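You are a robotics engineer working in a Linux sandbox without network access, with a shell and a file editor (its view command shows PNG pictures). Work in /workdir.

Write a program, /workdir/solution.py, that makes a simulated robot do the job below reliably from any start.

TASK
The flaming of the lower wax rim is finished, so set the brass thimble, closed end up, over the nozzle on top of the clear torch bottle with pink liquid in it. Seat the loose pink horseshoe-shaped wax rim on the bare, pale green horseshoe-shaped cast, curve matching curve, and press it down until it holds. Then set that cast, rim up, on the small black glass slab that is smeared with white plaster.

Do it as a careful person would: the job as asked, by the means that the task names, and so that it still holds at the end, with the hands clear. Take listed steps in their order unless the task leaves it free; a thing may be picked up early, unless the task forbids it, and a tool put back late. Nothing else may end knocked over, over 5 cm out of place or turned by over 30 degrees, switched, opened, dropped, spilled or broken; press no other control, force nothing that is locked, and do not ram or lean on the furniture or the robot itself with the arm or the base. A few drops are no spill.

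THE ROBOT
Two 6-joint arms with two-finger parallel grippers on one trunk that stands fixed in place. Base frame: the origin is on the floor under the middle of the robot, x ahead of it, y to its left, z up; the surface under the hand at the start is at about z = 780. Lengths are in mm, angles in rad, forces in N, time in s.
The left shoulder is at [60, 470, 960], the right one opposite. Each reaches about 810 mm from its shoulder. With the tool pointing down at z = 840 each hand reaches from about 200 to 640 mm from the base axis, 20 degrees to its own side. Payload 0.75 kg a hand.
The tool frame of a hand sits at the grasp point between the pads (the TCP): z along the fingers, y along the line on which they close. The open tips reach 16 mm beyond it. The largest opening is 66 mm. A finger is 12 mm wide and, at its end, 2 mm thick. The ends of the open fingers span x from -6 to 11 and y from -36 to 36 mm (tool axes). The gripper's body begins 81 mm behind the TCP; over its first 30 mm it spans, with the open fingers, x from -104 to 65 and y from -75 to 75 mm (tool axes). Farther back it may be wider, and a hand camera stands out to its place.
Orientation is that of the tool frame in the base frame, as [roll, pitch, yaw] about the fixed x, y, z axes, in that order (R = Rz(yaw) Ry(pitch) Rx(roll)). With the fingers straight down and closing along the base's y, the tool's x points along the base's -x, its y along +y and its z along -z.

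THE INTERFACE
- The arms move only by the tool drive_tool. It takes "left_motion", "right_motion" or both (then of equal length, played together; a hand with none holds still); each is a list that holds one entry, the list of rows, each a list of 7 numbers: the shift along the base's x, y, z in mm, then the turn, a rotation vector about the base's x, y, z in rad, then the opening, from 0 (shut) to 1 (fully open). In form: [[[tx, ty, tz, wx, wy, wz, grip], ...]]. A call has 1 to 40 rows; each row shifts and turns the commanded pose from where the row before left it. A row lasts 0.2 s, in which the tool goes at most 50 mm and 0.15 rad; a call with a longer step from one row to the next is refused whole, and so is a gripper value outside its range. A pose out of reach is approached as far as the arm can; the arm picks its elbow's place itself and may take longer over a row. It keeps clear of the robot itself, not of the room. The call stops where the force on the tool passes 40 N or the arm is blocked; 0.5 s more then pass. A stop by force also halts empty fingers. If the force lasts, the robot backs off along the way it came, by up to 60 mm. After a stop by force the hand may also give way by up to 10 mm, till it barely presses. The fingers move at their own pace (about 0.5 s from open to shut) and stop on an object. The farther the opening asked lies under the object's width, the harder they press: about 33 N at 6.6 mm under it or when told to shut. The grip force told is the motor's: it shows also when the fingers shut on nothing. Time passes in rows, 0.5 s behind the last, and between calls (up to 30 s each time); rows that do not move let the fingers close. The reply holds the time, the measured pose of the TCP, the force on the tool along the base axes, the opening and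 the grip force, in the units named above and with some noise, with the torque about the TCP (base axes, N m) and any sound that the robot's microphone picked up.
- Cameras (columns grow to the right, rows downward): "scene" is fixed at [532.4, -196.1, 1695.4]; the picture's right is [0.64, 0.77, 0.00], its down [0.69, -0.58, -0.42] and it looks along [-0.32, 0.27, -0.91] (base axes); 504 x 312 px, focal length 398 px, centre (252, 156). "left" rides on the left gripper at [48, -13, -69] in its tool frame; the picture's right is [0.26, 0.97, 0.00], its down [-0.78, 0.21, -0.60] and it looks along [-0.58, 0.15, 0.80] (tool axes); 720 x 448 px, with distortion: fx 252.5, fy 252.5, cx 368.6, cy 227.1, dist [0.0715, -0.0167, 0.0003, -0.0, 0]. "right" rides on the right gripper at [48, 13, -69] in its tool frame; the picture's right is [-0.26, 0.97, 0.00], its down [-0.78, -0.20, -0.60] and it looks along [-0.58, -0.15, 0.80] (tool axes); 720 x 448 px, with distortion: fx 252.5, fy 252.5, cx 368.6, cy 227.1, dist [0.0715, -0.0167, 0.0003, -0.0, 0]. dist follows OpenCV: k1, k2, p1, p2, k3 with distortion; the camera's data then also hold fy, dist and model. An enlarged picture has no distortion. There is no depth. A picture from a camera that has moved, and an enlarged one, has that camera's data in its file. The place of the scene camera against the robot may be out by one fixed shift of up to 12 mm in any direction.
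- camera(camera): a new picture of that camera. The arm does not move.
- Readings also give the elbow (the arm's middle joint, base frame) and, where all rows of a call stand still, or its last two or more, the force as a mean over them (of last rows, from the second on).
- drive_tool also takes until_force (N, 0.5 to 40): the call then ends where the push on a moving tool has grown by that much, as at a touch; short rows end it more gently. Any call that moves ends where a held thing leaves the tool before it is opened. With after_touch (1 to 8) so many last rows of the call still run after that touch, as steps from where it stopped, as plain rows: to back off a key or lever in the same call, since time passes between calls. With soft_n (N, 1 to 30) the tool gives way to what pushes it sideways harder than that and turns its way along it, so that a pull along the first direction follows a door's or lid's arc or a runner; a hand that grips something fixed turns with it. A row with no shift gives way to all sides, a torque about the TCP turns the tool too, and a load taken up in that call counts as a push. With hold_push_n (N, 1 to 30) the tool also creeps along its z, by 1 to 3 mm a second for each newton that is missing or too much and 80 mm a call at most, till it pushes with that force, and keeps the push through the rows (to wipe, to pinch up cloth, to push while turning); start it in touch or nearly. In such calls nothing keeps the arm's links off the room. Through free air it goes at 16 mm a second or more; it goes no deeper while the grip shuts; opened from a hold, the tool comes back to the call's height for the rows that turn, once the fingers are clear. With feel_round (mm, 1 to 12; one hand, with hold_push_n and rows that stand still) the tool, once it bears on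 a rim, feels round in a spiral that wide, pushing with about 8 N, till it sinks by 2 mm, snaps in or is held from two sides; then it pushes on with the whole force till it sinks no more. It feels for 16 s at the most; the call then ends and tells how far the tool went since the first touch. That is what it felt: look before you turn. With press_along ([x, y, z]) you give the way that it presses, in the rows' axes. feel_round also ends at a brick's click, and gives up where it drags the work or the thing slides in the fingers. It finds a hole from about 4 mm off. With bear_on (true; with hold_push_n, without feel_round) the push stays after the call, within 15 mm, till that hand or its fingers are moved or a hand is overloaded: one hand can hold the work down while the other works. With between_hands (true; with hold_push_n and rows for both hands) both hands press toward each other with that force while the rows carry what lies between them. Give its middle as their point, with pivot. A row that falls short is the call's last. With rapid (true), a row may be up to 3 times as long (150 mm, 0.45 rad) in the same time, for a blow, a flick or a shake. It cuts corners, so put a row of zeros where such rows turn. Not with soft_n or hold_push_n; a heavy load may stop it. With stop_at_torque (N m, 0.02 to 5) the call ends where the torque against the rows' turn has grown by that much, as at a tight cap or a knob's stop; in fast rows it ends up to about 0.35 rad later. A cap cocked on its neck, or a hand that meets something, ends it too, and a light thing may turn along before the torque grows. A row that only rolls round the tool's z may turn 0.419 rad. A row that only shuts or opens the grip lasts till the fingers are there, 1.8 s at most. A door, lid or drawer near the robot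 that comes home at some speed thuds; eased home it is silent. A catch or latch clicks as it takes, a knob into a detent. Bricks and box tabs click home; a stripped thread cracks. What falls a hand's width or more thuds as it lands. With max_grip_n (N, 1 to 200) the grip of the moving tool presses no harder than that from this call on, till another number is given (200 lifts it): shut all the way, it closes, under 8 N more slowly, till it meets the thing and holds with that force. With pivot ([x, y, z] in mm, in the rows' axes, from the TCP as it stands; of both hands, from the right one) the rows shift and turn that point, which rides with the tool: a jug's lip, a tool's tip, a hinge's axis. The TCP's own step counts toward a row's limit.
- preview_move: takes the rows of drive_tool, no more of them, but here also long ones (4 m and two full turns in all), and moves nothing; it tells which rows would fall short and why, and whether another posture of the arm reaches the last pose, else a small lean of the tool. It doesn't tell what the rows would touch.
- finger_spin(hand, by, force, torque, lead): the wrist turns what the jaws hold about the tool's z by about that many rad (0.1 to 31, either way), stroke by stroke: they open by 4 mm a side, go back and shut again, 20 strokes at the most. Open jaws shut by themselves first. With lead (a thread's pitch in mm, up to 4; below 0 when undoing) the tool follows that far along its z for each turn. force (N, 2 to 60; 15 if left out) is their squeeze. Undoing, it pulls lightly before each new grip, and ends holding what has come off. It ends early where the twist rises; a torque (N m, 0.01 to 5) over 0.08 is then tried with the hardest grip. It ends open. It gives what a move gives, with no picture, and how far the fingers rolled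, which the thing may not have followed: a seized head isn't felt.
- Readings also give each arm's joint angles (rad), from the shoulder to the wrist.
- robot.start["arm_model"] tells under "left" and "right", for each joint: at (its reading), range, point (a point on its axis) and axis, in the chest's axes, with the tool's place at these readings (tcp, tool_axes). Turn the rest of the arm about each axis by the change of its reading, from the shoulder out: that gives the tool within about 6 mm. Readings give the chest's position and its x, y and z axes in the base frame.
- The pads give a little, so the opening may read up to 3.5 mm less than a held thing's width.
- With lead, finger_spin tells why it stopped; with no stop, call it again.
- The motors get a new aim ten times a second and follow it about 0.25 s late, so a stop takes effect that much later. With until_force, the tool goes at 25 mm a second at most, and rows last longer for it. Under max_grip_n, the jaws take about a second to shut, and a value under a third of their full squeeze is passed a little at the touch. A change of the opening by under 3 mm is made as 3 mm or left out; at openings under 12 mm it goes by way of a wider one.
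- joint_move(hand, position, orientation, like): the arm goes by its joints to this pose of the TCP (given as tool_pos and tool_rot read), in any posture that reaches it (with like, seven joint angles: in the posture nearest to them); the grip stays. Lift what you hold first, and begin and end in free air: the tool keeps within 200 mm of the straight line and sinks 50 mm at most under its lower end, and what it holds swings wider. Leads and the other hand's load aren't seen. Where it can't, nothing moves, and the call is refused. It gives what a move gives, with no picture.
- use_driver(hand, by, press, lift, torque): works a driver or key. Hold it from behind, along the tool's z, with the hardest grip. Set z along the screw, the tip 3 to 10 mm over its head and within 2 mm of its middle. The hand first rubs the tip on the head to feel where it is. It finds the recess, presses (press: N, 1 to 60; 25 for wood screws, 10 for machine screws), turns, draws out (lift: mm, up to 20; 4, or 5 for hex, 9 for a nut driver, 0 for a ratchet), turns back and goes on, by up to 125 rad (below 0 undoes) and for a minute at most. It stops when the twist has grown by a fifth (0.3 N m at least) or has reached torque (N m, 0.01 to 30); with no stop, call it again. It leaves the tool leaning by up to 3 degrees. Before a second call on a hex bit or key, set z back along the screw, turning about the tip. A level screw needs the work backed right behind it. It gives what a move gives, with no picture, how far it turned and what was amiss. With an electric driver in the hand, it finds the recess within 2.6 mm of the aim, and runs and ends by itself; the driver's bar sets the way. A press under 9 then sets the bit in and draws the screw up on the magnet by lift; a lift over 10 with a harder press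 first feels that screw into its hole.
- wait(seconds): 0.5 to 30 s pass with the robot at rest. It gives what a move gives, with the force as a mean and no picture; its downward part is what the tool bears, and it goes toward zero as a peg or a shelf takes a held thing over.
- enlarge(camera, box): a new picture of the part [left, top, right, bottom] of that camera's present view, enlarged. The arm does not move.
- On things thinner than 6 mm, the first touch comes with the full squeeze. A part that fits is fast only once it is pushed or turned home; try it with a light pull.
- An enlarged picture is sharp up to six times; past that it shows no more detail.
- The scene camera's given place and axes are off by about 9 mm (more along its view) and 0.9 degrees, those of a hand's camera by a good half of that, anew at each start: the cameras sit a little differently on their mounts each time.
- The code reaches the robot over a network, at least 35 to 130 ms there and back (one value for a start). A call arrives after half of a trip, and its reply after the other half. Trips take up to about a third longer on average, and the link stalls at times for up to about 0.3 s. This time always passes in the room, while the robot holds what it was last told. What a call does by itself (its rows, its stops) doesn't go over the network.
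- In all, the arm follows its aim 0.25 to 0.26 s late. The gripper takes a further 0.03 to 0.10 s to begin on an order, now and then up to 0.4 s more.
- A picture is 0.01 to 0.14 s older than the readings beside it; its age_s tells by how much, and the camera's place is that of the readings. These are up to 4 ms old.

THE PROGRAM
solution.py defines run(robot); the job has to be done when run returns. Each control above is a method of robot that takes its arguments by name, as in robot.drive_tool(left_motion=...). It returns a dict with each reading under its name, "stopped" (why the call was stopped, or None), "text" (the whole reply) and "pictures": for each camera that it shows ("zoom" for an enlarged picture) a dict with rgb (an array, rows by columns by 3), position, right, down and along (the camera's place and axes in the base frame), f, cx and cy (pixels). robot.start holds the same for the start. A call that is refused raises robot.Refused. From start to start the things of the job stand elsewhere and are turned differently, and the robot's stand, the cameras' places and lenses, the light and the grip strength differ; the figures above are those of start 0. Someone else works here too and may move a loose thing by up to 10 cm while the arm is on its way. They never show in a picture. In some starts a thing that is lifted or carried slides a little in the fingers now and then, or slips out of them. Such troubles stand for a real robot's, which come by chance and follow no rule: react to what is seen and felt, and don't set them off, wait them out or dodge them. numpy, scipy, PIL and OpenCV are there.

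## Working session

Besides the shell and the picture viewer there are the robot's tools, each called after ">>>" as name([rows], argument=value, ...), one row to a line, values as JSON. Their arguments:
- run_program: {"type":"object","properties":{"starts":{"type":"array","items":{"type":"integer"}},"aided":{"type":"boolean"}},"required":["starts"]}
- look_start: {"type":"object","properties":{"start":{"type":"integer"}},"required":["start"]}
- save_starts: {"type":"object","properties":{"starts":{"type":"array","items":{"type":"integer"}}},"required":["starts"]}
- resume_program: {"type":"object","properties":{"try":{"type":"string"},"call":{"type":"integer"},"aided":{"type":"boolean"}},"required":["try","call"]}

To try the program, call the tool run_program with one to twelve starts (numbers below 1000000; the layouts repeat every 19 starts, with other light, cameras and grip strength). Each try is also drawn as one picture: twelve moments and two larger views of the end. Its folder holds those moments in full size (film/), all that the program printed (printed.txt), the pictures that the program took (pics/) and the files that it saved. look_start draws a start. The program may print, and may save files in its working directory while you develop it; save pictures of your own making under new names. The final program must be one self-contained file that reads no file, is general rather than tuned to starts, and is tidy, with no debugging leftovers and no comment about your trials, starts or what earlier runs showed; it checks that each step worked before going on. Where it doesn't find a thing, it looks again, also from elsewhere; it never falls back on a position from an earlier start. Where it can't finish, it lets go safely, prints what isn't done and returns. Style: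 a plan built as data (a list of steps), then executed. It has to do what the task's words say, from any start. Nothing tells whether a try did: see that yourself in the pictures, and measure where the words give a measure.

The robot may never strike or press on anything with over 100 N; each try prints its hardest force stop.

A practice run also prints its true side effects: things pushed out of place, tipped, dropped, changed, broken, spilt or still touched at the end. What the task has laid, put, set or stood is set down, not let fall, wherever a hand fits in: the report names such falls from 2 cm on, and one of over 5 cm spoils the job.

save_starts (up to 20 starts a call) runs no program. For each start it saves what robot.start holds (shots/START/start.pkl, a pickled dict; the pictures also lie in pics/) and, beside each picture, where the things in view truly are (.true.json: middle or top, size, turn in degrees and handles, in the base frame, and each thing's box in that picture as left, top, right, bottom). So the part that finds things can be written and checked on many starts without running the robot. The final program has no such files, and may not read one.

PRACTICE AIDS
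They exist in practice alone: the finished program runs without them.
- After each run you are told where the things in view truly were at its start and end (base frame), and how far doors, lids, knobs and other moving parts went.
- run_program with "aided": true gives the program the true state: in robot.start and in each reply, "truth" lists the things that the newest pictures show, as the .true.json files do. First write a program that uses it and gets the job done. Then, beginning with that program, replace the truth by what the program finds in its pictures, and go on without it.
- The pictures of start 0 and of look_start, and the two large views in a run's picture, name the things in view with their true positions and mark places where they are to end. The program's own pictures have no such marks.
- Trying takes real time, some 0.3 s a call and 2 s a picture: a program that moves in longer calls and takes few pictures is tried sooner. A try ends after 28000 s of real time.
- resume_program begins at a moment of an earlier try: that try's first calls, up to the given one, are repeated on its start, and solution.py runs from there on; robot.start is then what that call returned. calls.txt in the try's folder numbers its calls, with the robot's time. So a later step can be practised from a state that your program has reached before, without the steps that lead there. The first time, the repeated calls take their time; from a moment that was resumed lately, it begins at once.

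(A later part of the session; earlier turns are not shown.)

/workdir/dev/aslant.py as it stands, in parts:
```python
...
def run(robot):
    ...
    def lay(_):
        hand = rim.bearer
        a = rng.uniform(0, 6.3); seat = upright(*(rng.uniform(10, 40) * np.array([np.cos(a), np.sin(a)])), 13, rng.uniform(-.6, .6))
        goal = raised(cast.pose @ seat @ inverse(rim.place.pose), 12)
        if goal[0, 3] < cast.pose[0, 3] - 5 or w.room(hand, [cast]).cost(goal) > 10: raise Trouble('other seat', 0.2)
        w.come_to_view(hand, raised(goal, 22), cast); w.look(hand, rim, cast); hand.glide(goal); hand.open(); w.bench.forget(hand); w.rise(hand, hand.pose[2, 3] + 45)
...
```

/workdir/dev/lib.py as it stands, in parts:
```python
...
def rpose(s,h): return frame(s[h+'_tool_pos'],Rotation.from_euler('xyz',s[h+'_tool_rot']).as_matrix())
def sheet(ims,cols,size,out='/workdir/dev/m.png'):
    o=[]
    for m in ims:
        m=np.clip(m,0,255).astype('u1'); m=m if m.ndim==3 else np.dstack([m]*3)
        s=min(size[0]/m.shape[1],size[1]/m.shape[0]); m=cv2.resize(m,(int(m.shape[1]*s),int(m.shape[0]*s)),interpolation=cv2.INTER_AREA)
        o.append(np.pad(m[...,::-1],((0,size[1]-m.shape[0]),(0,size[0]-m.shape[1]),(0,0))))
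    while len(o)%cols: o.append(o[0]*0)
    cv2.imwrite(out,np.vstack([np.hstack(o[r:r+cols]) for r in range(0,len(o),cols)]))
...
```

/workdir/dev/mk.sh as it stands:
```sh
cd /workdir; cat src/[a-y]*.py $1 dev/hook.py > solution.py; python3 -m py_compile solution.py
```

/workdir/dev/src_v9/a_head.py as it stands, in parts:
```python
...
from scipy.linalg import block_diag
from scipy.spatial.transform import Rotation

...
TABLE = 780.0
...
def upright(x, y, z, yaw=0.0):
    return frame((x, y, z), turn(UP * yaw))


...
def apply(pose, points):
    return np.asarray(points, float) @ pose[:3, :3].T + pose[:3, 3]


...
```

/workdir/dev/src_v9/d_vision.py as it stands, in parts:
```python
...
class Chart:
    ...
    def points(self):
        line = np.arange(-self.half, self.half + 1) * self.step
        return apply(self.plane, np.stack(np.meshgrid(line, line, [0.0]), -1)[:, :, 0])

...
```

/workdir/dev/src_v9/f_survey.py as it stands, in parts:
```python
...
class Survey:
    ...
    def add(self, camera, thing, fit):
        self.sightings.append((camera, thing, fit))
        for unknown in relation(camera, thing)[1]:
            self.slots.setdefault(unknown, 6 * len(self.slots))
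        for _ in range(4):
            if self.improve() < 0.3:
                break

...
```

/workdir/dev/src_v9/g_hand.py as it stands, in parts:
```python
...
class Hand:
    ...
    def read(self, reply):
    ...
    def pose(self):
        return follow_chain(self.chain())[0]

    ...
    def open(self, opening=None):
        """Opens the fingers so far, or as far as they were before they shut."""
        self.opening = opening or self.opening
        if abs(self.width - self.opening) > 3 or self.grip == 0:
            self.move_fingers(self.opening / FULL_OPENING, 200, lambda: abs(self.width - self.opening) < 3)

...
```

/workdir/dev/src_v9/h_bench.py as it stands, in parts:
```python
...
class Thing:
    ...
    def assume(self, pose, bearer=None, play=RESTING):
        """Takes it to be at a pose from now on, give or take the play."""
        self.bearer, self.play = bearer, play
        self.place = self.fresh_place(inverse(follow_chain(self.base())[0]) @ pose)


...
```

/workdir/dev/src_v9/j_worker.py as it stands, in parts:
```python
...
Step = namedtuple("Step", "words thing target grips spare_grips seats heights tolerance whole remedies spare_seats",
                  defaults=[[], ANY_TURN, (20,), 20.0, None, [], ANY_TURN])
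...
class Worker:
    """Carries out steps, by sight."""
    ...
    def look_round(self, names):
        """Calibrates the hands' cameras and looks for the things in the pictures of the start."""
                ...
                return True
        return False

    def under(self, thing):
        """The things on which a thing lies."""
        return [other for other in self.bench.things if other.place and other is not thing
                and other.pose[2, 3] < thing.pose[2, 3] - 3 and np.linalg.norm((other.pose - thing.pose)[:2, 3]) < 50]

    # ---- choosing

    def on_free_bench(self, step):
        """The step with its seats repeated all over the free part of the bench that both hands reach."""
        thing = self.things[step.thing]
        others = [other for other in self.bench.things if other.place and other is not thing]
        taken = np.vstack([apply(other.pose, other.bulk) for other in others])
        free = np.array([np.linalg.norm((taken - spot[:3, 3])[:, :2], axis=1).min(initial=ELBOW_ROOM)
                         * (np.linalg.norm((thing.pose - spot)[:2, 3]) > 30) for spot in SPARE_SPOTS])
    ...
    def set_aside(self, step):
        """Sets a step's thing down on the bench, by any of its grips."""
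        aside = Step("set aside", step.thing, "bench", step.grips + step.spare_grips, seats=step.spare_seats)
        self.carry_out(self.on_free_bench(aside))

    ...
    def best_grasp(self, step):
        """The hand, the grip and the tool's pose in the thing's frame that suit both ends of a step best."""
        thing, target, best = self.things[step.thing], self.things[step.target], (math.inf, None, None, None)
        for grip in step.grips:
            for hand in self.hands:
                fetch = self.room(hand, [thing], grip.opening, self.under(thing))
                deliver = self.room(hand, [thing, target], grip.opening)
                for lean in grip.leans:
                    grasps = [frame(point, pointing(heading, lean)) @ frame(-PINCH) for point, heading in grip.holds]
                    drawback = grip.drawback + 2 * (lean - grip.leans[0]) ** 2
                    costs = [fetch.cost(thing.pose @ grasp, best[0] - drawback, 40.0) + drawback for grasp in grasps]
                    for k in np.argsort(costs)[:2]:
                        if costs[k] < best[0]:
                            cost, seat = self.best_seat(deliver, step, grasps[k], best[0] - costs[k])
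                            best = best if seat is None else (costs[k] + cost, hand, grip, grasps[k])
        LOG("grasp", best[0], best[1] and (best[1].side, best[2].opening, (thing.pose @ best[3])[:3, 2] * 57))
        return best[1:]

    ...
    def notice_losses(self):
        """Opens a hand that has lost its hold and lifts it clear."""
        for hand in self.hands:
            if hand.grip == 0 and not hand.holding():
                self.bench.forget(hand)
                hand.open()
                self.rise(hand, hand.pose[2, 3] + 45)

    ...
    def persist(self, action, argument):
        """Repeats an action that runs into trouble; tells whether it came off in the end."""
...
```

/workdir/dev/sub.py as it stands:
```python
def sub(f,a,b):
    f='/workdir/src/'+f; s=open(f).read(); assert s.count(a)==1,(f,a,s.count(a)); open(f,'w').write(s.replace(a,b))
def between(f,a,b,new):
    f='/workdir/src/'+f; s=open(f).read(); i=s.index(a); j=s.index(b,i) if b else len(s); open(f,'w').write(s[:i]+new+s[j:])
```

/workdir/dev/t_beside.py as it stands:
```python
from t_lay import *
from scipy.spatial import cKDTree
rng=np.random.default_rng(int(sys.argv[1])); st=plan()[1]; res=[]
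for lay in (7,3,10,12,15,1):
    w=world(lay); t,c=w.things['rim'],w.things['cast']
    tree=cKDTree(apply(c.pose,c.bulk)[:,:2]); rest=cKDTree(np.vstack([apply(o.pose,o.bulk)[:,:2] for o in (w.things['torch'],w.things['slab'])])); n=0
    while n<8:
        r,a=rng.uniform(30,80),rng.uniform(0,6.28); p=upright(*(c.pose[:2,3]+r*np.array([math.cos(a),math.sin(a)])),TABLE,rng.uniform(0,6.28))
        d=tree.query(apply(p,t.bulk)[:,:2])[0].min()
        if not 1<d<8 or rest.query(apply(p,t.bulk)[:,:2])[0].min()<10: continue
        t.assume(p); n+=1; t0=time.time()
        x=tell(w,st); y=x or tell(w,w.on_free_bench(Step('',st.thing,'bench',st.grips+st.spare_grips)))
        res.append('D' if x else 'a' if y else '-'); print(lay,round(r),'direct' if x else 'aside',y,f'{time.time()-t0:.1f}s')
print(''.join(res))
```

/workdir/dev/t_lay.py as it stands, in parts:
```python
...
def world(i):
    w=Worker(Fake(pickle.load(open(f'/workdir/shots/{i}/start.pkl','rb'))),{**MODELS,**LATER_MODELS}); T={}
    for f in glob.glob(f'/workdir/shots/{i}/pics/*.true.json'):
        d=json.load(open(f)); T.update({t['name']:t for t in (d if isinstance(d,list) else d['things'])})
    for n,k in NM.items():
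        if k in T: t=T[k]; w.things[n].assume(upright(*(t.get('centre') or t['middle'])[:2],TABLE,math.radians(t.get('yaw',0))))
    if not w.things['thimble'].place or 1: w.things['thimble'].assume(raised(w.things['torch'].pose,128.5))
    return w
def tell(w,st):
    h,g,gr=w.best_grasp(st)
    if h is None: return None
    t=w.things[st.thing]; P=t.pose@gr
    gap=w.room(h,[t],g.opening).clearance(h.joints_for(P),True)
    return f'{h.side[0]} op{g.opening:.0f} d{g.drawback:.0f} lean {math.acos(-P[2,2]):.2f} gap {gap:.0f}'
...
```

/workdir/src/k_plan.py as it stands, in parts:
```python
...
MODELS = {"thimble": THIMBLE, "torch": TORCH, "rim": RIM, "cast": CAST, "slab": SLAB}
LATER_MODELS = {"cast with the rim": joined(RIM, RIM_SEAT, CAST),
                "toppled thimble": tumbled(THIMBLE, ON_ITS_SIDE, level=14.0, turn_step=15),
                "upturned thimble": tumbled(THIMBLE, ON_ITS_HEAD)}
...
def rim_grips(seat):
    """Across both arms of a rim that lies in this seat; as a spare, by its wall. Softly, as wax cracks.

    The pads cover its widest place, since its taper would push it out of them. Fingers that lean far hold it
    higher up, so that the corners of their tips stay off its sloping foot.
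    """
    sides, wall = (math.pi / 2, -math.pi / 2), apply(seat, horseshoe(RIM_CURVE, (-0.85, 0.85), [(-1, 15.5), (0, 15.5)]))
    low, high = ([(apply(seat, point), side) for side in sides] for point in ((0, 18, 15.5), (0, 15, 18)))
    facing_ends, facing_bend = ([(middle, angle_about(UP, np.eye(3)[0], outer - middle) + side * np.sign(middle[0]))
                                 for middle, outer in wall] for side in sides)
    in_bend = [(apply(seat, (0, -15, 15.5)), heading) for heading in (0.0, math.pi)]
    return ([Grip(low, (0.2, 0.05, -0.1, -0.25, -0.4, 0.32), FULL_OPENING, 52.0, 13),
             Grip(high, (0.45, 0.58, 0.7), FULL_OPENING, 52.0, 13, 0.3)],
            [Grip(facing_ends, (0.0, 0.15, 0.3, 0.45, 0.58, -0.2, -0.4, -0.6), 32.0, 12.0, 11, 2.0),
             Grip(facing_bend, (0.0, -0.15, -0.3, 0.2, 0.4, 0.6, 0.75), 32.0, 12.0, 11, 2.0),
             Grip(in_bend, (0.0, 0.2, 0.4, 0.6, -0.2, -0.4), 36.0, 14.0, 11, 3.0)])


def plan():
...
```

```bash
cd /workdir/dev; cat > /tmp/e.py <<'E'
import sys; sys.path.insert(0,'/workdir/dev')
from sub import *
between('j_worker.py','    def under(self, thing):','    # ---- choosing','''    def supports(self, thing):
        """The things on or against which a thing lies, unless they tower over it."""
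        own = apply(thing.pose, thing.bulk)
        others = {other: apply(other.pose, other.bulk) for other in self.bench.things if other.place}
        return [other for other, points in others.items() if other is not thing
                and (cdist(own, points) < 10).any() and points[:, 2].max() < own[:, 2].max() + 15]

''')
s=open('/workdir/src/j_worker.py').read().replace('self.under(','self.supports('); open('/workdir/src/j_worker.py','w').write(s)
sub('a_head.py','from scipy.spatial.transform','from scipy.spatial.distance import cdist\nfrom scipy.spatial.transform')
E
python3 /tmp/e.py; export OMP_NUM_THREADS=1; for s in 0 1 2; do python3 t_beside.py $s | grep -E "None|op36|^[Da-]*$"; done; python3 - <<'E'
from t_lay import *
w=world(7); st=plan()[1]; w.things['rim'].assume(upright(393,243,TABLE,-0.1)); w.things['cast'].assume(upright(404,286,TABLE,math.radians(50)))
print(tell(w,st),tell(w,w.on_free_bench(Step('',st.thing,'bench',st.grips+st.spare_grips))))
w=world(15); print({n:t.pose[:2,3] for n,t in w.things.items() if t.place})
E
python3 t_lay.py
```

```text
15 64 aside r op36 d3 lean 0.60 gap 17 0.2s
1 60 aside l op36 d3 lean 0.00 gap 9 0.4s
DDDDDDDDDaaDaDDaDDaDDaDaaDDaDDDDDDDDaDDDDDaDDDaa
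10 61 aside l op36 d3 lean 0.00 gap 11 0.3s
12 62 aside l op36 d3 lean 0.00 gap 14 0.1s
15 68 aside None 0.2s
15 72 aside r op36 d3 lean 0.60 gap 26 0.3s
15 52 aside None 0.3s
1 79 aside l op36 d3 lean 0.20 gap 20 0.4s
DDaDaaDDDDDDDDDaDDDaDaaDDaDaDDaDDDD-a-aDDDDaDDDa
10 67 aside l op36 d3 lean 0.00 gap 22 0.3s
10 59 aside l op36 d3 lean 0.00 gap 10 0.4s
15 70 aside None 0.1s
15 68 aside r op36 d3 lean 0.60 gap 22 0.3s
15 60 aside None 0.2s
1 57 aside l op36 d3 lean 0.00 gap 12 0.4s
DDaDDDaDDDDDDDDDDaDDaDaaDDDaDDaDD-DaaDD-DDDaDaaD
[[102, 78], [-78, -102], [0, -180]]
None l op66 d0 lean 0.58 gap 3
{'thimble': array([425., -67.]), 'torch': array([425., -67.]), 'rim': array([344.,  20.]), 'cast': array([372., 218.]), 'slab': array([478.,  86.]), 'bench': array([0., 0.])}
[[102, 78], [-78, -102], [0, -180]]
0 l op66 d0 lean 0.20 gap 41 | l op66 d0 lean 0.20 gap 58
1 l op66 d0 lean 0.25 gap 36 | l op66 d0 lean 0.20 gap 53
2 l op66 d0 lean 0.10 gap 52 | l op66 d0 lean 0.05 gap 77
3 l op66 d0 lean 0.70 gap 28 | l op66 d0 lean 0.20 gap 64
4 l op66 d0 lean 0.20 gap 30 | l op66 d0 lean 0.32 gap 64
5 l op66 d0 lean 0.05 gap 36 | l op66 d0 lean 0.05 gap 61
6 l op66 d0 lean 0.20 gap 50 | l op66 d0 lean 0.20 gap 54
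7 ASIDE l op32 d2 lean 0.40 gap 26 | l op66 d0 lean 0.20 gap 83
8 l op66 d0 lean 0.32 gap 60 | l op66 d0 lean 0.20 gap 59
9 l op66 d0 lean 0.20 gap 45 | l op66 d0 lean 0.32 gap 73
10 l op66 d0 lean 0.20 gap 70 | l op66 d0 lean 0.05 gap 75
11 l op66 d0 lean 0.20 gap 44 | l op66 d0 lean 0.32 gap 62
12 l op66 d0 lean 0.70 gap 7 | l op66 d0 lean 0.32 gap 73
13 l op66 d0 lean 0.58 gap 17 | l op66 d0 lean 0.20 gap 56
14 l op66 d0 lean 0.32 gap 41 | l op66 d0 lean 0.20 gap 72
15 l op66 d0 lean 0.40 gap 34 | l op66 d0 lean 0.20 gap 83
16 l op66 d0 lean 0.32 gap 48 | l op66 d0 lean 0.32 gap 37
17 l op66 d0 lean 0.32 gap 21 | l op66 d0 lean 0.32 gap 73
18 l op66 d0 lean 0.10 gap 35 | l op66 d0 lean 0.05 gap 35
```

```bash
cd /workdir/dev; cat > bend.py <<'E'


# dev only: sets the rim and later the whole aside by the hold in the bend
def run(robot):
    steps, w = plan(), Worker(robot, {**MODELS, **LATER_MODELS})
    w.look_round(MODELS); rim, cast = w.things['rim'], w.things['cast']
    def aside(st):
        w.notice_losses(); w.set_aside(st._replace(grips=[], spare_grips=st.spare_grips[2:]))
        print('aside ok', w.things[st.thing].pose[:3, 3])
    w.done.add(steps[0].words)
    print(w.persist(aside, steps[1]), w.persist(aside, steps[1]))
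    print(w.persist(w.advance, steps[:2]))
    print(w.persist(aside, steps[2]))
    print(w.persist(w.advance, steps))
E
bash mk.sh dev/bend.py
```

```text
(no output)
```

>>> run_program(starts=[0,3,7,10])

```text
start 0: the program ran to its end; ended at 175 s after 130 calls; force stops 0; side effects: none; picture: runs/042_start0/film.png
truly, at the start (base frame, mm): tall snuffing thimble middle [325.0, -228.0, 797.0], turned -35.0 degrees; torch head middle [473.0, -75.0, 916.0], turned 21.0 degrees; lower jaw cast middle [295.0, 145.0, 791.0], turned -15.0 degrees; mixing slab middle [476.0, 79.0, 782.0], turned 144.0 degrees; lower wax rim middle [344.0, 20.0, 790.0], turned -90.0 degrees; alcohol torch middle [473.0, -75.0, 843.0], turned 21.0 degrees; plaster lump middle [434.0, 79.0, 789.0], turned 147.0 degrees; hot rim plate middle [570.0, -134.0, 789.0], turned -87.0 degrees
truly, at the end (base frame, mm): tall snuffing thimble middle [325.0, -228.0, 797.0], turned -35.0 degrees; torch head middle [473.0, -75.0, 916.0], turned 21.0 degrees; lower jaw cast middle [505.0, 74.0, 796.0], turned 69.0 degrees; mixing slab middle [476.0, 79.0, 782.0], turned 144.0 degrees; alcohol torch middle [473.0, -75.0, 843.0], turned 21.0 degrees; sponge middle [555.0, -350.0, 796.0]; plaster lump middle [434.0, 79.0, 789.0], turned 147.0 degrees
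truly, parts that move: tooth box lid turns from 0 (shut) to 170 (open) degrees: -0 at the start, -0 to -0 on the way, -0 at the end; curing box door turns from 0 (shut) to 115 (open) degrees: 0 at the start, 0 to 0 on the way, 0 at the end; pliers handle turns from 0 (shut) to -22 (open) degrees: 0 at the start, 0 to 0 on the way, 0 at the end; tooth box lid turns from 0 (shut) to 170 (open) degrees: -0 at the start, -0 to -0 on the way, -0 at the end; tooth box lid turns from 0 (shut) to 170 (open) degrees: -0 at the start, -0 to -0 on the way, -0 at the end; tooth box lid turns from 0 (shut) to 170 (open) degrees: -0 at the start, -0 to -0 on the way, -0 at the end
aside ok [ 345.  -120.9  780. ]
aside ok [345.1 -80.4 780.2]
True True
True
aside ok [346.1 160.2 779.9]
True
True

start 3: the program ran to its end; ended at 163 s after 126 calls; force stops 0; side effects: none; picture: runs/042_start3/film.png
truly, at the start (base frame, mm): tall snuffing thimble middle [314.0, -157.0, 797.0], turned -54.0 degrees; torch head middle [441.0, -11.0, 916.0], turned 86.0 degrees; lower jaw cast middle [347.0, 173.0, 791.0], turned -15.0 degrees; mixing slab middle [490.0, 117.0, 782.0], turned -38.0 degrees; lower wax rim middle [344.0, 20.0, 790.0], turned -90.0 degrees; alcohol torch middle [441.0, -11.0, 843.0], turned 86.0 degrees; plaster lump middle [532.0, 115.0, 789.0], turned -35.0 degrees; hot rim plate middle [570.0, -134.0, 789.0], turned -87.0 degrees
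truly, at the end (base frame, mm): tall snuffing thimble middle [314.0, -157.0, 797.0], turned -54.0 degrees; torch head middle [441.0, -11.0, 916.0], turned 86.0 degrees; lower jaw cast middle [469.0, 123.0, 796.0], turned -98.0 degrees; mixing slab middle [490.0, 117.0, 782.0], turned -38.0 degrees; lower wax rim middle [463.0, 124.0, 809.0], turned -98.0 degrees; sponge middle [555.0, -350.0, 796.0]; alcohol torch middle [441.0, -11.0, 843.0], turned 86.0 degrees
truly, parts that move: tooth box lid turns from 0 (shut) to 170 (open) degrees: -0 at the start, -0 to -0 on the way, -0 at the end; pliers handle turns from 0 (shut) to -22 (open) degrees: 0 at the start, 0 to 0 on the way, 0 at the end; tooth box lid turns from 0 (shut) to 170 (open) degrees: -0 at the start, -0 to -0 on the way, -0 at the end; tooth box lid turns from 0 (shut) to 170 (open) degrees: -0 at the start, -0 to -0 on the way, -0 at the end
aside ok [347.4 -33.1 780.3]
aside ok [345.7  42.  781.2]
True True
True
aside ok [351.5  81.7 781. ]
True
True

start 7: the program crashed; ended at 36 s after 18 calls; force stops 0; side effects: none; picture: runs/042_start7/film.png
truly, at the start (base frame, mm): tall snuffing thimble middle [319.0, -154.0, 797.0], turned -77.0 degrees; torch head middle [406.0, -32.0, 916.0], turned -10.0 degrees; lower jaw cast middle [404.0, 286.0, 791.0], turned 50.0 degrees; mixing slab middle [518.0, 140.0, 782.0], turned 68.0 degrees; alcohol torch middle [406.0, -32.0, 843.0], turned -10.0 degrees; lower wax rim middle [394.0, 70.0, 790.0], turned -90.0 degrees; plaster lump middle [507.0, 181.0, 789.0], turned 71.0 degrees; hot rim plate middle [620.0, -84.0, 789.0], turned -87.0 degrees
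truly, at the end (base frame, mm): tall snuffing thimble middle [319.0, -154.0, 797.0], turned -77.0 degrees; torch head middle [406.0, -32.0, 916.0], turned -10.0 degrees; lower jaw cast middle [404.0, 286.0, 791.0], turned 50.0 degrees; mixing slab middle [518.0, 140.0, 782.0], turned 68.0 degrees; lower wax rim middle [395.0, 73.0, 790.0], turned -81.0 degrees; alcohol torch middle [406.0, -32.0, 843.0], turned -10.0 degrees; plaster lump middle [507.0, 181.0, 789.0], turned 71.0 degrees; hot rim plate middle [620.0, -84.0, 789.0], turned -87.0 degrees; wax stick middle [729.0, 293.0, 785.0], turned -117.0 degrees; blue work cloth middle [789.0, 0.0, 786.0], its own corners [[690.0, 63.0, 783.0], [685.0, -84.0, 786.0], [868.0, -100.0, 781.0], [869.0, 58.0, 785.0]], 95% lying open; wax stick middle [744.0, 289.0, 786.0], turned -120.0 degrees; tooth box lid middle [807.0, 129.0, 793.0], turned to -0.0 degrees (shut 0.0, open 170.0); tooth box middle [807.0, 129.0, 785.0], turned -164.0 degrees; wax scoop middle [782.0, 234.0, 783.0], turned 37.0 degrees; sponge middle [605.0, -300.0, 796.0]; wax spatula middle [734.0, 330.0, 790.0], turned -130.0 degrees
truly, parts that move: tooth box lid turns from 0 (shut) to 170 (open) degrees: -0 at the start, -0 to -0 on the way, -0 at the end
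stopped in row 3 (left hand): the held thing left the tool; the commanded pose is now the measured one
Traceback (most recent call last):
  File "solution.py", line 1719, in run
    try: plain_run(rb)
         ~~~~~~~~~^^^^
  File "solution.py", line 1664, in run
    print(w.persist(aside, steps[1]), w.persist(aside, steps[1]))
          ~~~~~~~~~^^^^^^^^^^^^^^^^^
  File "solution.py", line 1559, in persist
    action(argument)
    ~~~~~~^^^^^^^^^^
  File "solution.py", line 1661, in aside
    w.notice_losses(); w.set_aside(st._replace(grips=[], spare_grips=st.spare_grips[2:]))
                       ~~~~~~~~~~~^^^^^^^^^^^^^^^^^^^^^^^^^^^^^^^^^^^^^^^^^^^^^^^^^^^^^^^
  File "solution.py", line 1354, in set_aside
    self.carry_out(self.on_free_bench(aside))
                   ~~~~~~~~~~~~~~~~~~^^^^^^^
  File "solution.py", line 1347, in on_free_bench
    * (np.linalg.norm((thing.pose - spot)[:2, 3]) > 30) for spot in SPARE_SPOTS])
                       ^^^^^^^^^^
  File "solution.py", line 837, in pose
    return follow_chain(self.chain())[0]
           ~~~~~~~~~~~~^^^^^^^^^^^^^^
  File "solution.py", line 564, in follow_chain
    pose, effect = link.after(pose)
                   ^^^^^^^^^^
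AttributeError: 'NoneType' object has no attribute 'after'

start 10: the program ran to its end; ended at 157 s after 120 calls; force stops 0; side effects: none; picture: runs/042_start10/film.png
truly, at the start (base frame, mm): tall snuffing thimble middle [372.0, -84.0, 797.0], turned 132.0 degrees; torch head middle [401.0, -193.0, 916.0], turned 62.0 degrees; lower jaw cast middle [318.0, 251.0, 791.0], turned -13.0 degrees; mixing slab middle [469.0, 158.0, 782.0], turned 137.0 degrees; plaster lump middle [427.0, 163.0, 789.0], turned 140.0 degrees; lower wax rim middle [344.0, 20.0, 790.0], turned -90.0 degrees; alcohol torch middle [401.0, -193.0, 843.0], turned 62.0 degrees; hot rim plate middle [570.0, -134.0, 789.0], turned -87.0 degrees
truly, at the end (base frame, mm): tall snuffing thimble middle [372.0, -84.0, 797.0], turned 132.0 degrees; torch head middle [401.0, -193.0, 916.0], turned 62.0 degrees; lower jaw cast middle [497.0, 150.0, 796.0], turned 62.0 degrees; mixing slab middle [469.0, 158.0, 782.0], turned 137.0 degrees; alcohol torch middle [401.0, -193.0, 843.0], turned 62.0 degrees; plaster lump middle [427.0, 163.0, 789.0], turned 140.0 degrees; lower wax rim middle [501.0, 148.0, 809.0], turned 61.0 degrees; sponge middle [555.0, -350.0, 796.0]
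truly, parts that move: tooth box lid turns from 0 (shut) to 170 (open) degrees: -0 at the start, -0 to -0 on the way, -0 at the end; pliers handle turns from 0 (shut) to -22 (open) degrees: 0 at the start, 0 to 0 on the way, 0 at the end; tooth box lid turns from 0 (shut) to 170 (open) degrees: -0 at the start, -0 to -0 on the way, -0 at the end; tooth box lid turns from 0 (shut) to 170 (open) degrees: -0 at the start, -0 to -0 on the way, -0 at the end
aside ok [346.2  81.6 779.9]
aside ok [345.3  39.9 779.7]
True True
True
aside ok [344.6  79.4 780.8]
True
True
```

```bash
cd /workdir; grep -v follow runs/042_start7/dev.txt | cut -c1-200 | tail -16; for s in 0 3 10; do echo; grep -A1 -E "width 1[0-9]\." runs/042_start$s/dev.txt | cut -c1-230; done
```

```text
[4] candidate slab scene 0.56 0.97 [512.5 135.2]
[5] accept v013 slab scene merit 0.96 con 0.00 ag 0.96 len 812 sur 1.26 at [512.  135.5 782.5] yaw 67.5 tilt 0.0
[5] accept v014 slab left merit 0.94 con 0.00 ag 0.94 len 536 sur 2.75 at [511.7 135.3 782.6] yaw 67.4 tilt 0.1
[5] accept v015 slab right merit 0.57 con 0.00 ag 1.00 len 26 sur 1.01 at [511.8 135.1 782.6] yaw 67.3 tilt 0.1
[5] grasp 3.54 ('left', 36.0, array([ -0.3, -22.2, -52.5]))
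[5] view rim [0. 0. 0.] 514.82
[5] route right 1063.14 0 88.60 100.00
[6] route left 1120.30 0 100.00 50.50
[8] accept v016 rim left merit 0.99 con 0.00 ag 0.99 len 382 sur 2.10 at [385.7  67.8 790.5] yaw -90.6 tilt 0.0
[11] accept v017 rim left merit 0.99 con 0.00 ag 0.99 len 304 sur 1.21 at [385.3  67.8 790.5] yaw -90.6 tilt 0.1
[11] align [-1.6  2.3  1.5 -0.5 -0.4  0.2]
[13] accept v018 rim left merit 0.99 con 0.00 ag 0.99 len 264 sur 1.36 at [385.3  67.9 790.5] yaw -90.6 tilt 0.1
[13] align [-0.7 -0.3  0.5  0.1 -0.1  0.1]
[15] width 15.40 7.40
[16] STOP stopped in row 3 (left hand): the held thing left the tool; the commanded pose is now the measured one [379.   68.7 833.3]
[16] TROUBLE stopped in row 3 (left hand): the held thing left the tool; the commanded pose is now the measured one

[15] width 16.30 10.20
[16] follow right 3 [  0.1 -26.3 -16.6  -2.3  49.8   4.3] [ 0.  12.5  0.3  2.5 -5.5 -4.3] [-0.6 -0.4 -6.8]
--
[35] width 15.60 9.00
[36] follow right 3 [  1.5 -50.3 -21.    4.1  77.2  -7.8] [ 1.4  2.2 -6.  -0.7  9.8 -1.8] [-0.3  0.3  0.3]
--
[89] width 15.40 8.60
[90] follow left 3 [  0.2 -49.5 -10.7   0.8  59.5  -1.2] [ 0.2 -0.9  9.1  1.  -8.9 -1.6] [-1.   1.1 -1.9]

[15] width 16.80 8.70
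[16] follow left 3 [ -0.6 -40.6 -15.5 -34.7  60.3  46.4] [-0.5  7.5 -3.9 -6.1  5.  10.1] [ 0.1  0.9 -3.1]
--
[35] width 16.80 9.30
[36] follow left 3 [ -0.5 -35.9 -15.2  14.7  53.9 -17.9] [-0.5  6.4 -1.9  2.5 -0.7 -1.5] [-0.1  0.1 -3. ]
--
[89] width 15.00 8.60
[90] follow left 3 [  0.1 -52.3 -17.5  -5.   62.6   7.2] [ 0.1 -5.1  2.1 -4.8 -4.3  6.8] [1.  0.1 1.6]

[15] width 15.40 9.40
[16] follow left 3 [  0.7 -30.2 -18.3  -0.8  56.1   0.8] [ 0.8  7.2  0.7 -0.7 -0.3  0.6] [-0.9  0.8 -4. ]
--
[35] width 15.40 8.90
[36] follow left 3 [ -0.3 -38.3 -20.7   0.6  59.   -1.6] [-0.3  3.8 -3.8  0.3 -0.  -0.9] [ 0.5 -0.6 -0.8]
--
[85] width 15.90 9.30
[86] follow left 3 [  0.2 -63.8 -17.9   1.9  75.3  -2.7] [ 0.2 -5.7  2.5  1.5 -3.2 -2.1] [-0.  -0.5  1.4]
```

```bash
cd /workdir/dev; sed -i 's/36.0, 14.0, 11, 3.0/36.0, 15.0, 11, 3.0/' ../src/k_plan.py; sed -e 's/rng.uniform(10, 40)/rng.uniform(42, 62)/; s/rng.uniform(-.6, .6)/rng.uniform(-1.5, 1.5)/; s/inverse(rim.place.pose), 12)/inverse(rim.place.pose), 6)/; s/goal\[0, 3\] < cast.pose\[0, 3\] - 5/goal[0, 3] < cast.pose[0, 3] - 25/' aslant.py > beside.py; bash mk.sh dev/beside.py
```

```text
(no output)
```

>>> run_program(starts=[1,7,10,12])

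```text
start 1: the program ran to its end; ended at 195 s after 141 calls; force stops 0; side effects: none; picture: runs/043_start1/film.png
truly, at the start (base frame, mm): tall snuffing thimble middle [406.0, -63.0, 797.0], turned 179.0 degrees; torch head middle [523.0, 46.0, 916.0], turned 26.0 degrees; lower jaw cast middle [321.0, 214.0, 791.0], turned 102.0 degrees; mixing slab middle [527.0, 168.0, 782.0], turned -154.0 degrees; lower wax rim middle [394.0, 70.0, 790.0], turned -90.0 degrees; alcohol torch middle [523.0, 46.0, 843.0], turned 26.0 degrees; plaster lump middle [507.0, 130.0, 789.0], turned -151.0 degrees; hot rim plate middle [620.0, -84.0, 789.0], turned -87.0 degrees
truly, at the end (base frame, mm): tall snuffing thimble middle [406.0, -63.0, 797.0], turned 179.0 degrees; torch head middle [523.0, 46.0, 916.0], turned 26.0 degrees; lower jaw cast middle [555.0, 177.0, 796.0], turned 56.0 degrees; mixing slab middle [527.0, 168.0, 782.0], turned -154.0 degrees; plaster lump middle [507.0, 130.0, 789.0], turned -151.0 degrees; lower wax rim middle [560.0, 174.0, 809.0], turned 56.0 degrees
truly, parts that move: tooth box lid turns from 0 (shut) to 170 (open) degrees: -0 at the start, -0 to -0 on the way, -0 at the end; pliers handle turns from 0 (shut) to -22 (open) degrees: 0 at the start, 0 to 0 on the way, 0 at the end; tooth box lid turns from 0 (shut) to 170 (open) degrees: -0 at the start, -0 to -0 on the way, -0 at the end; tooth box lid turns from 0 (shut) to 170 (open) degrees: -0 at the start, -0 to -0 on the way, -0 at the end
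 found [-157.1  -39.8   -0.1    0.1    0.1  166.5]
TAKEN 0 left 52.8
 found [-45.4 -40.4   1.7  -1.1  -0.7  79.1]
TAKEN 1 left 52.8
 found [40.2 -1.5  9.7  6.8 22.6 20.1]
TAKEN 2 left 52.8
 found [-44.   -1.1   4.9  13.2 -28.3 -26.2]
TAKEN 3 left 52.8
 found [ -3.5 -49.    7.5  22.9   7.6 -72. ]
TAKEN 4 left 52.8
True

start 7: the program ran to its end; ended at 355 s after 265 calls; force stops 0; side effects: none; picture: runs/043_start7/film.png
truly, at the start (base frame, mm): tall snuffing thimble middle [319.0, -154.0, 797.0], turned -77.0 degrees; torch head middle [406.0, -32.0, 916.0], turned -10.0 degrees; lower jaw cast middle [404.0, 286.0, 791.0], turned 50.0 degrees; mixing slab middle [518.0, 140.0, 782.0], turned 68.0 degrees; alcohol torch middle [406.0, -32.0, 843.0], turned -10.0 degrees; lower wax rim middle [394.0, 70.0, 790.0], turned -90.0 degrees; plaster lump middle [507.0, 181.0, 789.0], turned 71.0 degrees; hot rim plate middle [620.0, -84.0, 789.0], turned -87.0 degrees
truly, at the end (base frame, mm): tall snuffing thimble middle [319.0, -154.0, 797.0], turned -77.0 degrees; torch head middle [406.0, -32.0, 916.0], turned -10.0 degrees; lower jaw cast middle [520.0, 108.0, 796.0], turned 38.0 degrees; mixing slab middle [518.0, 140.0, 782.0], turned 68.0 degrees; alcohol torch middle [406.0, -32.0, 843.0], turned -10.0 degrees; plaster lump middle [508.0, 181.0, 789.0], turned 71.0 degrees; sponge middle [605.0, -300.0, 796.0]; lower wax rim middle [523.0, 104.0, 809.0], turned 40.0 degrees
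truly, parts that move: tooth box lid turns from 0 (shut) to 170 (open) degrees: -0 at the start, -0 to -0 on the way, -0 at the end; pliers handle turns from 0 (shut) to -22 (open) degrees: 0 at the start, 0 to 0 on the way, 0 at the end; dial turns from 0 (shut) to 355 (open) degrees: 0 at the start, 0 to 0 on the way, 0 at the end; curing box door turns from 0 (shut) to 115 (open) degrees: 0 at the start, 0 to 0 on the way, 0 at the end; kitchen scale tare button slides from 0 (shut) to 2 (open) mm: -0 at the start, -0 to -0 on the way, -0 at the end; tooth box lid turns from 0 (shut) to 170 (open) degrees: -0 at the start, -0 to -0 on the way, -0 at the end; tooth box lid turns from 0 (shut) to 170 (open) degrees: -0 at the start, -0 to -0 on the way, -0 at the end
 found [-172.5 -130.3   -0.     0.    -0.  -139.5]
TAKEN 0 left 52.6
other seat
the rim is not where it was
the rim is not where it was
 found [ 32.8  34.8  10.6 -24.8   3.1 -10.9]
TAKEN 1 left 52.6
 found [ 24.5 -38.9   7.8  17.4  15.1 -54.1]
TAKEN 2 left 52.6
 found [ 37.1 -35.4   3.7  14.   -2.5  66.6]
TAKEN 3 left 52.6
other seat
 found [ 59.8  -5.8   0.1   0.4   0.3 -26.1]
TAKEN 4 left 52.7
True

start 10: the program ran to its end; ended at 247 s after 184 calls; force stops 0; side effects: none; picture: runs/043_start10/film.png
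truly, at the start (base frame, mm): tall snuffing thimble middle [372.0, -84.0, 797.0], turned 132.0 degrees; torch head middle [401.0, -193.0, 916.0], turned 62.0 degrees; lower jaw cast middle [318.0, 251.0, 791.0], turned -13.0 degrees; mixing slab middle [469.0, 158.0, 782.0], turned 137.0 degrees; plaster lump middle [427.0, 163.0, 789.0], turned 140.0 degrees; lower wax rim middle [344.0, 20.0, 790.0], turned -90.0 degrees; alcohol torch middle [401.0, -193.0, 843.0], turned 62.0 degrees; hot rim plate middle [570.0, -134.0, 789.0], turned -87.0 degrees
truly, at the end (base frame, mm): tall snuffing thimble middle [372.0, -84.0, 797.0], turned 132.0 degrees; torch head middle [401.0, -193.0, 916.0], turned 62.0 degrees; lower jaw cast middle [497.0, 150.0, 796.0], turned 62.0 degrees; mixing slab middle [469.0, 158.0, 782.0], turned 137.0 degrees; alcohol torch middle [401.0, -193.0, 843.0], turned 62.0 degrees; plaster lump middle [427.0, 163.0, 789.0], turned 140.0 degrees; lower wax rim middle [502.0, 148.0, 809.0], turned 62.0 degrees; sponge middle [555.0, -350.0, 796.0]
truly, parts that move: tooth box lid turns from 0 (shut) to 170 (open) degrees: -0 at the start, -0 to -0 on the way, -0 at the end; pliers handle turns from 0 (shut) to -22 (open) degrees: 0 at the start, 0 to 0 on the way, 0 at the end; tooth box lid turns from 0 (shut) to 170 (open) degrees: -0 at the start, -0 to -0 on the way, -0 at the end; tooth box lid turns from 0 (shut) to 170 (open) degrees: -0 at the start, -0 to -0 on the way, -0 at the end
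 found [  77.2 -218.9    0.4    0.    -0.   -76.9]
TAKEN 0 left 52.8
other seat
other seat
 found [ 51.5 -21.    0.3   0.5   0.2 -37.4]
TAKEN 1 left 52.8
 found [ 49.8  41.7   6.  -13.8   5.2 -45.8]
TAKEN 2 left 52.8
 found [59.   3.1 -0.2 -0.7 -0.3 78.7]
TAKEN 3 left 52.8
other seat
other seat
 found [ 66.5  -5.1  -0.3   0.7   0.1 -17.3]
TAKEN 4 left 52.8
True

start 12: the program ran to its end; ended at 201 s after 139 calls; force stops 0; side effects: none; picture: runs/043_start12/film.png
truly, at the start (base frame, mm): tall snuffing thimble middle [260.0, -71.0, 797.0], turned 81.0 degrees; torch head middle [392.0, -57.0, 916.0], turned 95.0 degrees; lower jaw cast middle [443.0, 250.0, 791.0], turned 152.0 degrees; mixing slab middle [463.0, 56.0, 782.0], turned -5.0 degrees; alcohol torch middle [392.0, -57.0, 843.0], turned 95.0 degrees; lower wax rim middle [344.0, 20.0, 790.0], turned -90.0 degrees; plaster lump middle [499.0, 78.0, 789.0], turned -2.0 degrees; hot rim plate middle [570.0, -134.0, 789.0], turned -87.0 degrees
truly, at the end (base frame, mm): tall snuffing thimble middle [260.0, -71.0, 797.0], turned 81.0 degrees; torch head middle [392.0, -57.0, 916.0], turned 95.0 degrees; lower jaw cast middle [435.0, 59.0, 796.0], turned -155.0 degrees; mixing slab middle [463.0, 56.0, 782.0], turned -5.0 degrees; alcohol torch middle [392.0, -57.0, 843.0], turned 95.0 degrees; lower wax rim middle [433.0, 63.0, 809.0], turned -155.0 degrees; sponge middle [555.0, -350.0, 796.0]
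truly, parts that move: tooth box lid turns from 0 (shut) to 170 (open) degrees: -0 at the start, -0 to -0 on the way, -0 at the end; pliers handle turns from 0 (shut) to -22 (open) degrees: 0 at the start, 0 to 0 on the way, 0 at the end; tooth box lid turns from 0 (shut) to 170 (open) degrees: -0 at the start, -0 to -0 on the way, -0 at the end; tooth box lid turns from 0 (shut) to 170 (open) degrees: -0 at the start, -0 to -0 on the way, -0 at the end; tooth box lid turns from 0 (shut) to 170 (open) degrees: -0 at the start, -0 to -0 on the way, -0 at the end; tooth box lid turns from 0 (shut) to 170 (open) degrees: -0 at the start, -0 to -0 on the way, -0 at the end
 found [-21.7 250.9   0.3  -0.    0.1 117.3]
TAKEN 0 left 52.8
 found [ 39.4 -41.6   5.6   8.2   8.7 -31.9]
TAKEN 1 left 52.7
 found [ 35.3 -46.9   5.6   7.9  10.8   9.2]
TAKEN 2 left 52.9
other seat
 found [ -4.6 -62.    5.3  11.4   4.6 -70.4]
TAKEN 3 left 52.7
other seat
 found [-46.4  30.4   7.5   2.7 -24.1 -57.8]
TAKEN 4 left 52.7
True
```

```bash
cd /workdir; grep -E " scene " runs/041_start179/dev.txt | cut -c1-170; ls runs/041_start179/v*.jpg | tail -14; cat dev/tile.py
```

```text
[1] accept v003 thimble scene merit 0.91 con 0.00 ag 0.91 len 183 sur 1.71 at [ 331.4 -236.9  797. ] yaw 2.9 tilt 0.0
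[2] reject v006 torch scene merit 0.83 con 0.49 ag 0.83 len 1123
[3] reject v009 rim scene merit 0.59 con 0.41 ag 0.59 len 639
[4] reject v012 cast scene merit 0.20 con 0.12 ag 0.20 len 562
[5] reject v015 slab scene merit 0.75 con 0.32 ag 0.75 len 756
[88] reject v071 thimble scene merit 0.03 con 0.03 ag 0.03 len 166
[89] reject v072 cast with the rim scene merit 0.13 con 0.13 ag 0.13 len 739
[95] candidate cast with the rim scene 0.10 0.55 [438.6 119.8]
[99] reject v074 cast with the rim scene merit 0.56 con 0.30 ag 0.56 len 1084
[103] reject v077 thimble scene merit 0.89 con 0.40 ag 0.89 len 178
runs/041_start179/v069_slab.jpg
runs/041_start179/v070_cast with the rim.jpg
runs/041_start179/v071_thimble.jpg
runs/041_start179/v072_cast with the rim.jpg
runs/041_start179/v073_cast with the rim.jpg
runs/041_start179/v074_cast with the rim.jpg
runs/041_start179/v075_thimble.jpg
runs/041_start179/v076_thimble.jpg
runs/041_start179/v077_thimble.jpg
runs/041_start179/v078_thimble.jpg
runs/041_start179/v079_thimble.jpg
runs/041_start179/v080_torch.jpg
runs/041_start179/v081_cast with the rim.jpg
runs/041_start179/v082_slab.jpg
import cv2,numpy as np,sys,glob
d=sys.argv[1]; W=int(sys.argv[2]); ns=sys.argv[3:]
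ims=[cv2.imread(glob.glob(f'/workdir/runs/{d}/v{int(n):03d}_*.jpg')[0]) for n in ns]
ims=[cv2.resize(i,None,fx=W/i.shape[1],fy=W/i.shape[1],interpolation=cv2.INTER_AREA) for i in ims]
c=max(1,1440//W); H=max(i.shape[0] for i in ims); o=np.zeros((H*((len(ims)+c-1)//c),W*min(c,len(ims)),3),'u1')
for k,i in enumerate(ims): o[k//c*H:k//c*H+i.shape[0],k%c*W:k%c*W+W]=i
cv2.imwrite('/tmp/a.png',o)
```

```bash
cd /workdir; grep -v -E "follow|route" runs/041_start179/dev.txt | cut -c1-170 | head -48; cat runs/041_start179/printed.txt; cat src/f_survey.py; python3 dev/tile.py 041_start179 360 3 6 71 72
```

```text
[0] fingers left 0.98 202.69 1.19
[0] fingers right 0.97 200.64 1.68
[0] candidate thimble left 0.58 0.98 [ 321.5 -265.7]
[1] accept v001 thimble left merit 1.00 con 0.00 ag 1.00 len 116 sur 1.06 at [ 337.6 -254.6  797. ] yaw 1.7 tilt 0.0
[1] accept v002 thimble right merit 0.98 con 0.90 ag 0.98 len 194 sur 1.87 at [ 328.2 -240.   797. ] yaw 2.3 tilt 0.0
[1] accept v003 thimble scene merit 0.91 con 0.00 ag 0.91 len 183 sur 1.71 at [ 331.4 -236.9  797. ] yaw 2.9 tilt 0.0
[1] candidate torch right 0.46 0.88 [ 398.2 -193.4]
[2] accept v004 torch right merit 0.96 con 0.00 ag 0.96 len 798 sur 3.80 at [ 397.6 -208.7  843. ] yaw 0.1 tilt 0.2
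[2] accept v005 torch left merit 0.94 con 0.00 ag 0.94 len 469 sur 3.12 at [ 394.9 -210.2  842.9] yaw -2.5 tilt 0.2
[2] reject v006 torch scene merit 0.83 con 0.49 ag 0.83 len 1123
[2] candidate rim right 0.17 0.54 [341.7 -24.6]
[3] accept v007 rim right merit 1.00 con 0.00 ag 1.00 len 414 sur 1.03 at [339.8 -26.3 790.4] yaw -92.2 tilt 0.0
[3] reject v008 rim left merit 0.14 con 0.00 ag 0.14 len 572
[3] reject v009 rim scene merit 0.59 con 0.41 ag 0.59 len 639
[3] candidate cast left 0.41 0.82 [301.7 130.9]
[4] accept v010 cast left merit 0.96 con 0.00 ag 0.96 len 349 sur 1.55 at [304.  126.6 790.6] yaw 137.6 tilt 0.0
[4] reject v011 cast right merit 0.00 con 0.00 ag 0.00 len 0
[4] reject v012 cast scene merit 0.20 con 0.12 ag 0.20 len 562
[4] candidate slab left 0.54 0.95 [499.6 128.7]
[5] accept v013 slab left merit 0.98 con 0.00 ag 0.98 len 676 sur 1.06 at [500.2 127.5 782.5] yaw -97.5 tilt 0.0
[5] accept v014 slab right merit 0.94 con 0.00 ag 0.94 len 259 sur 1.06 at [500.  127.7 782.5] yaw -97.6 tilt 0.0
[5] reject v015 slab scene merit 0.75 con 0.32 ag 0.75 len 756
[5] grasp 2.51 ('right', 66.0, array([  6.7,  29. , -48.6]))
[5] view thimble [0. 0. 0.] 213.76
[8] accept v016 thimble right merit 1.00 con 0.00 ag 1.00 len 180 sur 2.70 at [ 335. -265.  797.] yaw 6.9 tilt 0.1
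[10] accept v017 thimble right merit 1.00 con 0.00 ag 1.00 len 165 sur 0.65 at [ 334.6 -265.2  797. ] yaw 6.1 tilt 0.1
[10] align [-1.2  0.8  0.1  0.2 -0.7  0.8]
[12] accept v018 thimble right merit 1.00 con 0.00 ag 1.00 len 148 sur 0.67 at [ 334.7 -265.2  797. ] yaw 7.0 tilt 0.1
[12] align [-2.6 -0.9 -0.3 -0.3 -0.6 -0.6]
[14] accept v019 thimble right merit 1.00 con 0.00 ag 1.00 len 151 sur 0.85 at [ 334.7 -265.2  797. ] yaw 7.9 tilt 0.1
[14] align [-1.5  0.1 -0.4 -0.8 -0.5 -1.2]
[15] width 28.50 23.10
[17] accept v020 thimble right merit 1.00 con 0.00 ag 1.00 len 83 sur 0.31 at [ 333.3 -263.3  822.8] yaw 7.1 tilt 0.3 rel [ 6.1  0.1 23.3] miss [-0.   0.2  0.4 -0.3 -0.1 
[17] view torch [0. 0. 0.] 761.84
[19] accept v021 thimble right merit 0.97 con 0.00 ag 0.97 len 84 sur 0.66 at [ 393.5 -206.4  969.7] yaw -58.5 tilt 1.4 rel [ 6.1  0.  23.4] miss [ 0.1  0.3  0.3 -0.2 -0.
[19] accept v022 torch right merit 0.97 con 0.00 ag 0.97 len 614 sur 1.04 at [ 400.8 -213.6  842.8] yaw 0.0 tilt 0.3
[21] accept v023 thimble right merit 0.98 con 0.00 ag 0.98 len 89 sur 0.52 at [ 400.4 -212.8  964.4] yaw -59.7 tilt 0.3 rel [ 6.1  0.  23.5] miss [ 0.1  0.3  0.3 -0.1 -0.
[21] accept v024 torch right merit 0.97 con 0.00 ag 0.97 len 579 sur 1.04 at [ 400.7 -213.7  842.8] yaw 0.1 tilt 0.3
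[21] align [-0.  -0.8 -0.1  0.4 -0.3 -0. ]
[23] accept v025 thimble right merit 0.99 con 0.00 ag 0.99 len 85 sur 0.89 at [ 400.4 -213.4  946.1] yaw -59.9 tilt 0.4 rel [ 6.2  0.  23.5] miss [ 0.1  0.3  0.3  0.1 -0.
[23] accept v026 torch right merit 0.99 con 0.00 ag 0.99 len 479 sur 0.96 at [ 400.8 -213.5  842.8] yaw 0.6 tilt 0.3
[23] align [ 0.7 -0.4  0.6 -0.1  0.  -0.6]
[24] touch 0 [-0.8  1.3  1.3] [-0.4, -0.3, 9.1]
[25] touch 3 [0.2 2.1 1. ] [-0.3, 0.3, 12.8]
[26] accept v027 thimble right merit 0.96 con 0.00 ag 0.96 len 85 sur 0.77 at [ 400.6 -211.4  926.3] yaw -59.0 tilt 0.5 rel [ 6.2  0.  23.5] miss [ 0.   0.2  0.3 -0.3  0.
[26] accept v028 torch right merit 0.99 con 0.00 ag 0.99 len 395 sur 2.41 at [ 400.5 -213.6  842.8] yaw 0.3 tilt 0.3
[26] rel [-1.   0.7  0.4  0.2  0.4  0.7]
[29] accept v029 torch right merit 0.99 con 0.00 ag 0.99 len 405 sur 1.13 at [ 400.4 -213.7  842.8] yaw 0.1 tilt 0.3


# ------------------------------------------------------------------ where things and hands truly are

class Unknown:
    """A pose known only roughly: a first guess, and how far off that may be along and about the given axes."""

    def __init__(self, guess, spread, axes=np.eye(4)):
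        self.guess = self.pose = guess
        self.spread = twists(axes) * spread

    def miss(self):
        return difference(inverse(self.guess) @ self.pose)

    def nudge(self, step):
        self.pose = self.pose @ small(step)

    def after(self, pose):
        pose = pose @ self.pose
        return pose, {self: twists(pose)}


class JointErrors:
    """How far an arm's joints stand from their readings."""

    spread = np.diag([0.015, 0.011, 0.016, 0.04, 0.033, 0.045])

    def __init__(self):
        self.angles = np.zeros(6)

    def miss(self):
        return self.angles

    def nudge(self, step):
        self.angles = self.angles + step


class Posture(namedtuple("Posture", "kinematics errors joints")):
    """An arm at given joint readings."""

    def after(self, _):
        joints = self.joints + self.errors.angles
        return self.kinematics.forward(joints), {self.errors: self.kinematics.twists(joints)}


def follow_chain(chain):
    """The pose at the end of a chain of postures and unknowns, and how each unknown moves it."""
    pose, effects = np.eye(4), {}
    for link in chain:
        pose, effect = link.after(pose)
        effects.update(effect)
    return pose, effects


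def relation(camera, thing):
    """The pose of one chain's end as seen from another's, and how each unknown changes it."""
    (eye, moves_eye), (pose, moves_thing) = follow_chain(camera), follow_chain(thing)
    into = twists(inverse(pose))
    effects = {unknown: into @ (moves_thing.get(unknown, 0) - moves_eye.get(unknown, 0))
               for unknown in {**moves_eye, **moves_thing}}
    return inverse(eye) @ pose, effects


class Survey:
    """Finds the unknowns that agree best with all the outlines fitted so far."""

    def __init__(self):
        self.sightings, self.slots, self.covariance = [], {}, np.zeros((0, 0))

    def indices(self, unknowns):
        return np.array([self.slots[unknown] + k for unknown in unknowns for k in range(6)], int)

    def expect(self, camera, thing):
        """The pose in which a camera should see a thing, and its covariance."""
        pose, effects = relation(camera, thing)
        known = [unknown for unknown in effects if unknown in self.slots]
        slopes, at = np.hstack([np.zeros((6, 0))] + [effects[unknown] for unknown in known]), self.indices(known)
        fresh = [effect @ unknown.spread for unknown, effect in effects.items() if unknown not in self.slots]
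        spread = slopes @ self.covariance[np.ix_(at, at)] @ slopes.T + sum(part @ part.T for part in fresh)
        return pose, spread + 1e-8 * np.eye(6)

    def surprise(self, camera, thing, fit):
        """How many standard deviations a fit lies from what was expected."""
        pose, spread = self.expect(camera, thing)
        miss = fit.pull - fit.root @ difference(inverse(fit.pose) @ pose)
        return math.sqrt(miss @ np.linalg.solve(np.eye(6) + fit.root @ spread @ fit.root.T, miss))

    def add(self, camera, thing, fit):
        self.sightings.append((camera, thing, fit))
        for unknown in relation(camera, thing)[1]:
            self.slots.setdefault(unknown, 6 * len(self.slots))
        for _ in range(4):
            if self.improve() < 0.3:
                break

    def improve(self):
        """One least-squares step, in which sightings that disagree count for less; gives its size."""
        normal = block_diag(*[np.linalg.inv(unknown.spread @ unknown.spread.T) for unknown in self.slots])
        right = -normal @ np.concatenate([unknown.miss() for unknown in self.slots])
        for number, (camera, thing, fit) in enumerate(self.sightings, 1):
            pose, effects = relation(camera, thing)
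            slopes, at = fit.root @ np.hstack(list(effects.values())), self.indices(effects)
            miss = fit.pull - fit.root @ difference(inverse(fit.pose) @ pose)
            weight = 1.0 if number == len(self.sightings) else 1 / (1 + miss @ miss / 36)
            normal[np.ix_(at, at)] += weight * slopes.T @ slopes
            right[at] += weight * slopes.T @ miss
        self.covariance = np.linalg.inv(normal)
        step = self.covariance @ right
        for unknown, slot in self.slots.items():
            unknown.nudge(step[slot:slot + 6])
        return np.abs(step.reshape(-1, 6) * [1, 1, 1, 50, 50, 50]).max()
```

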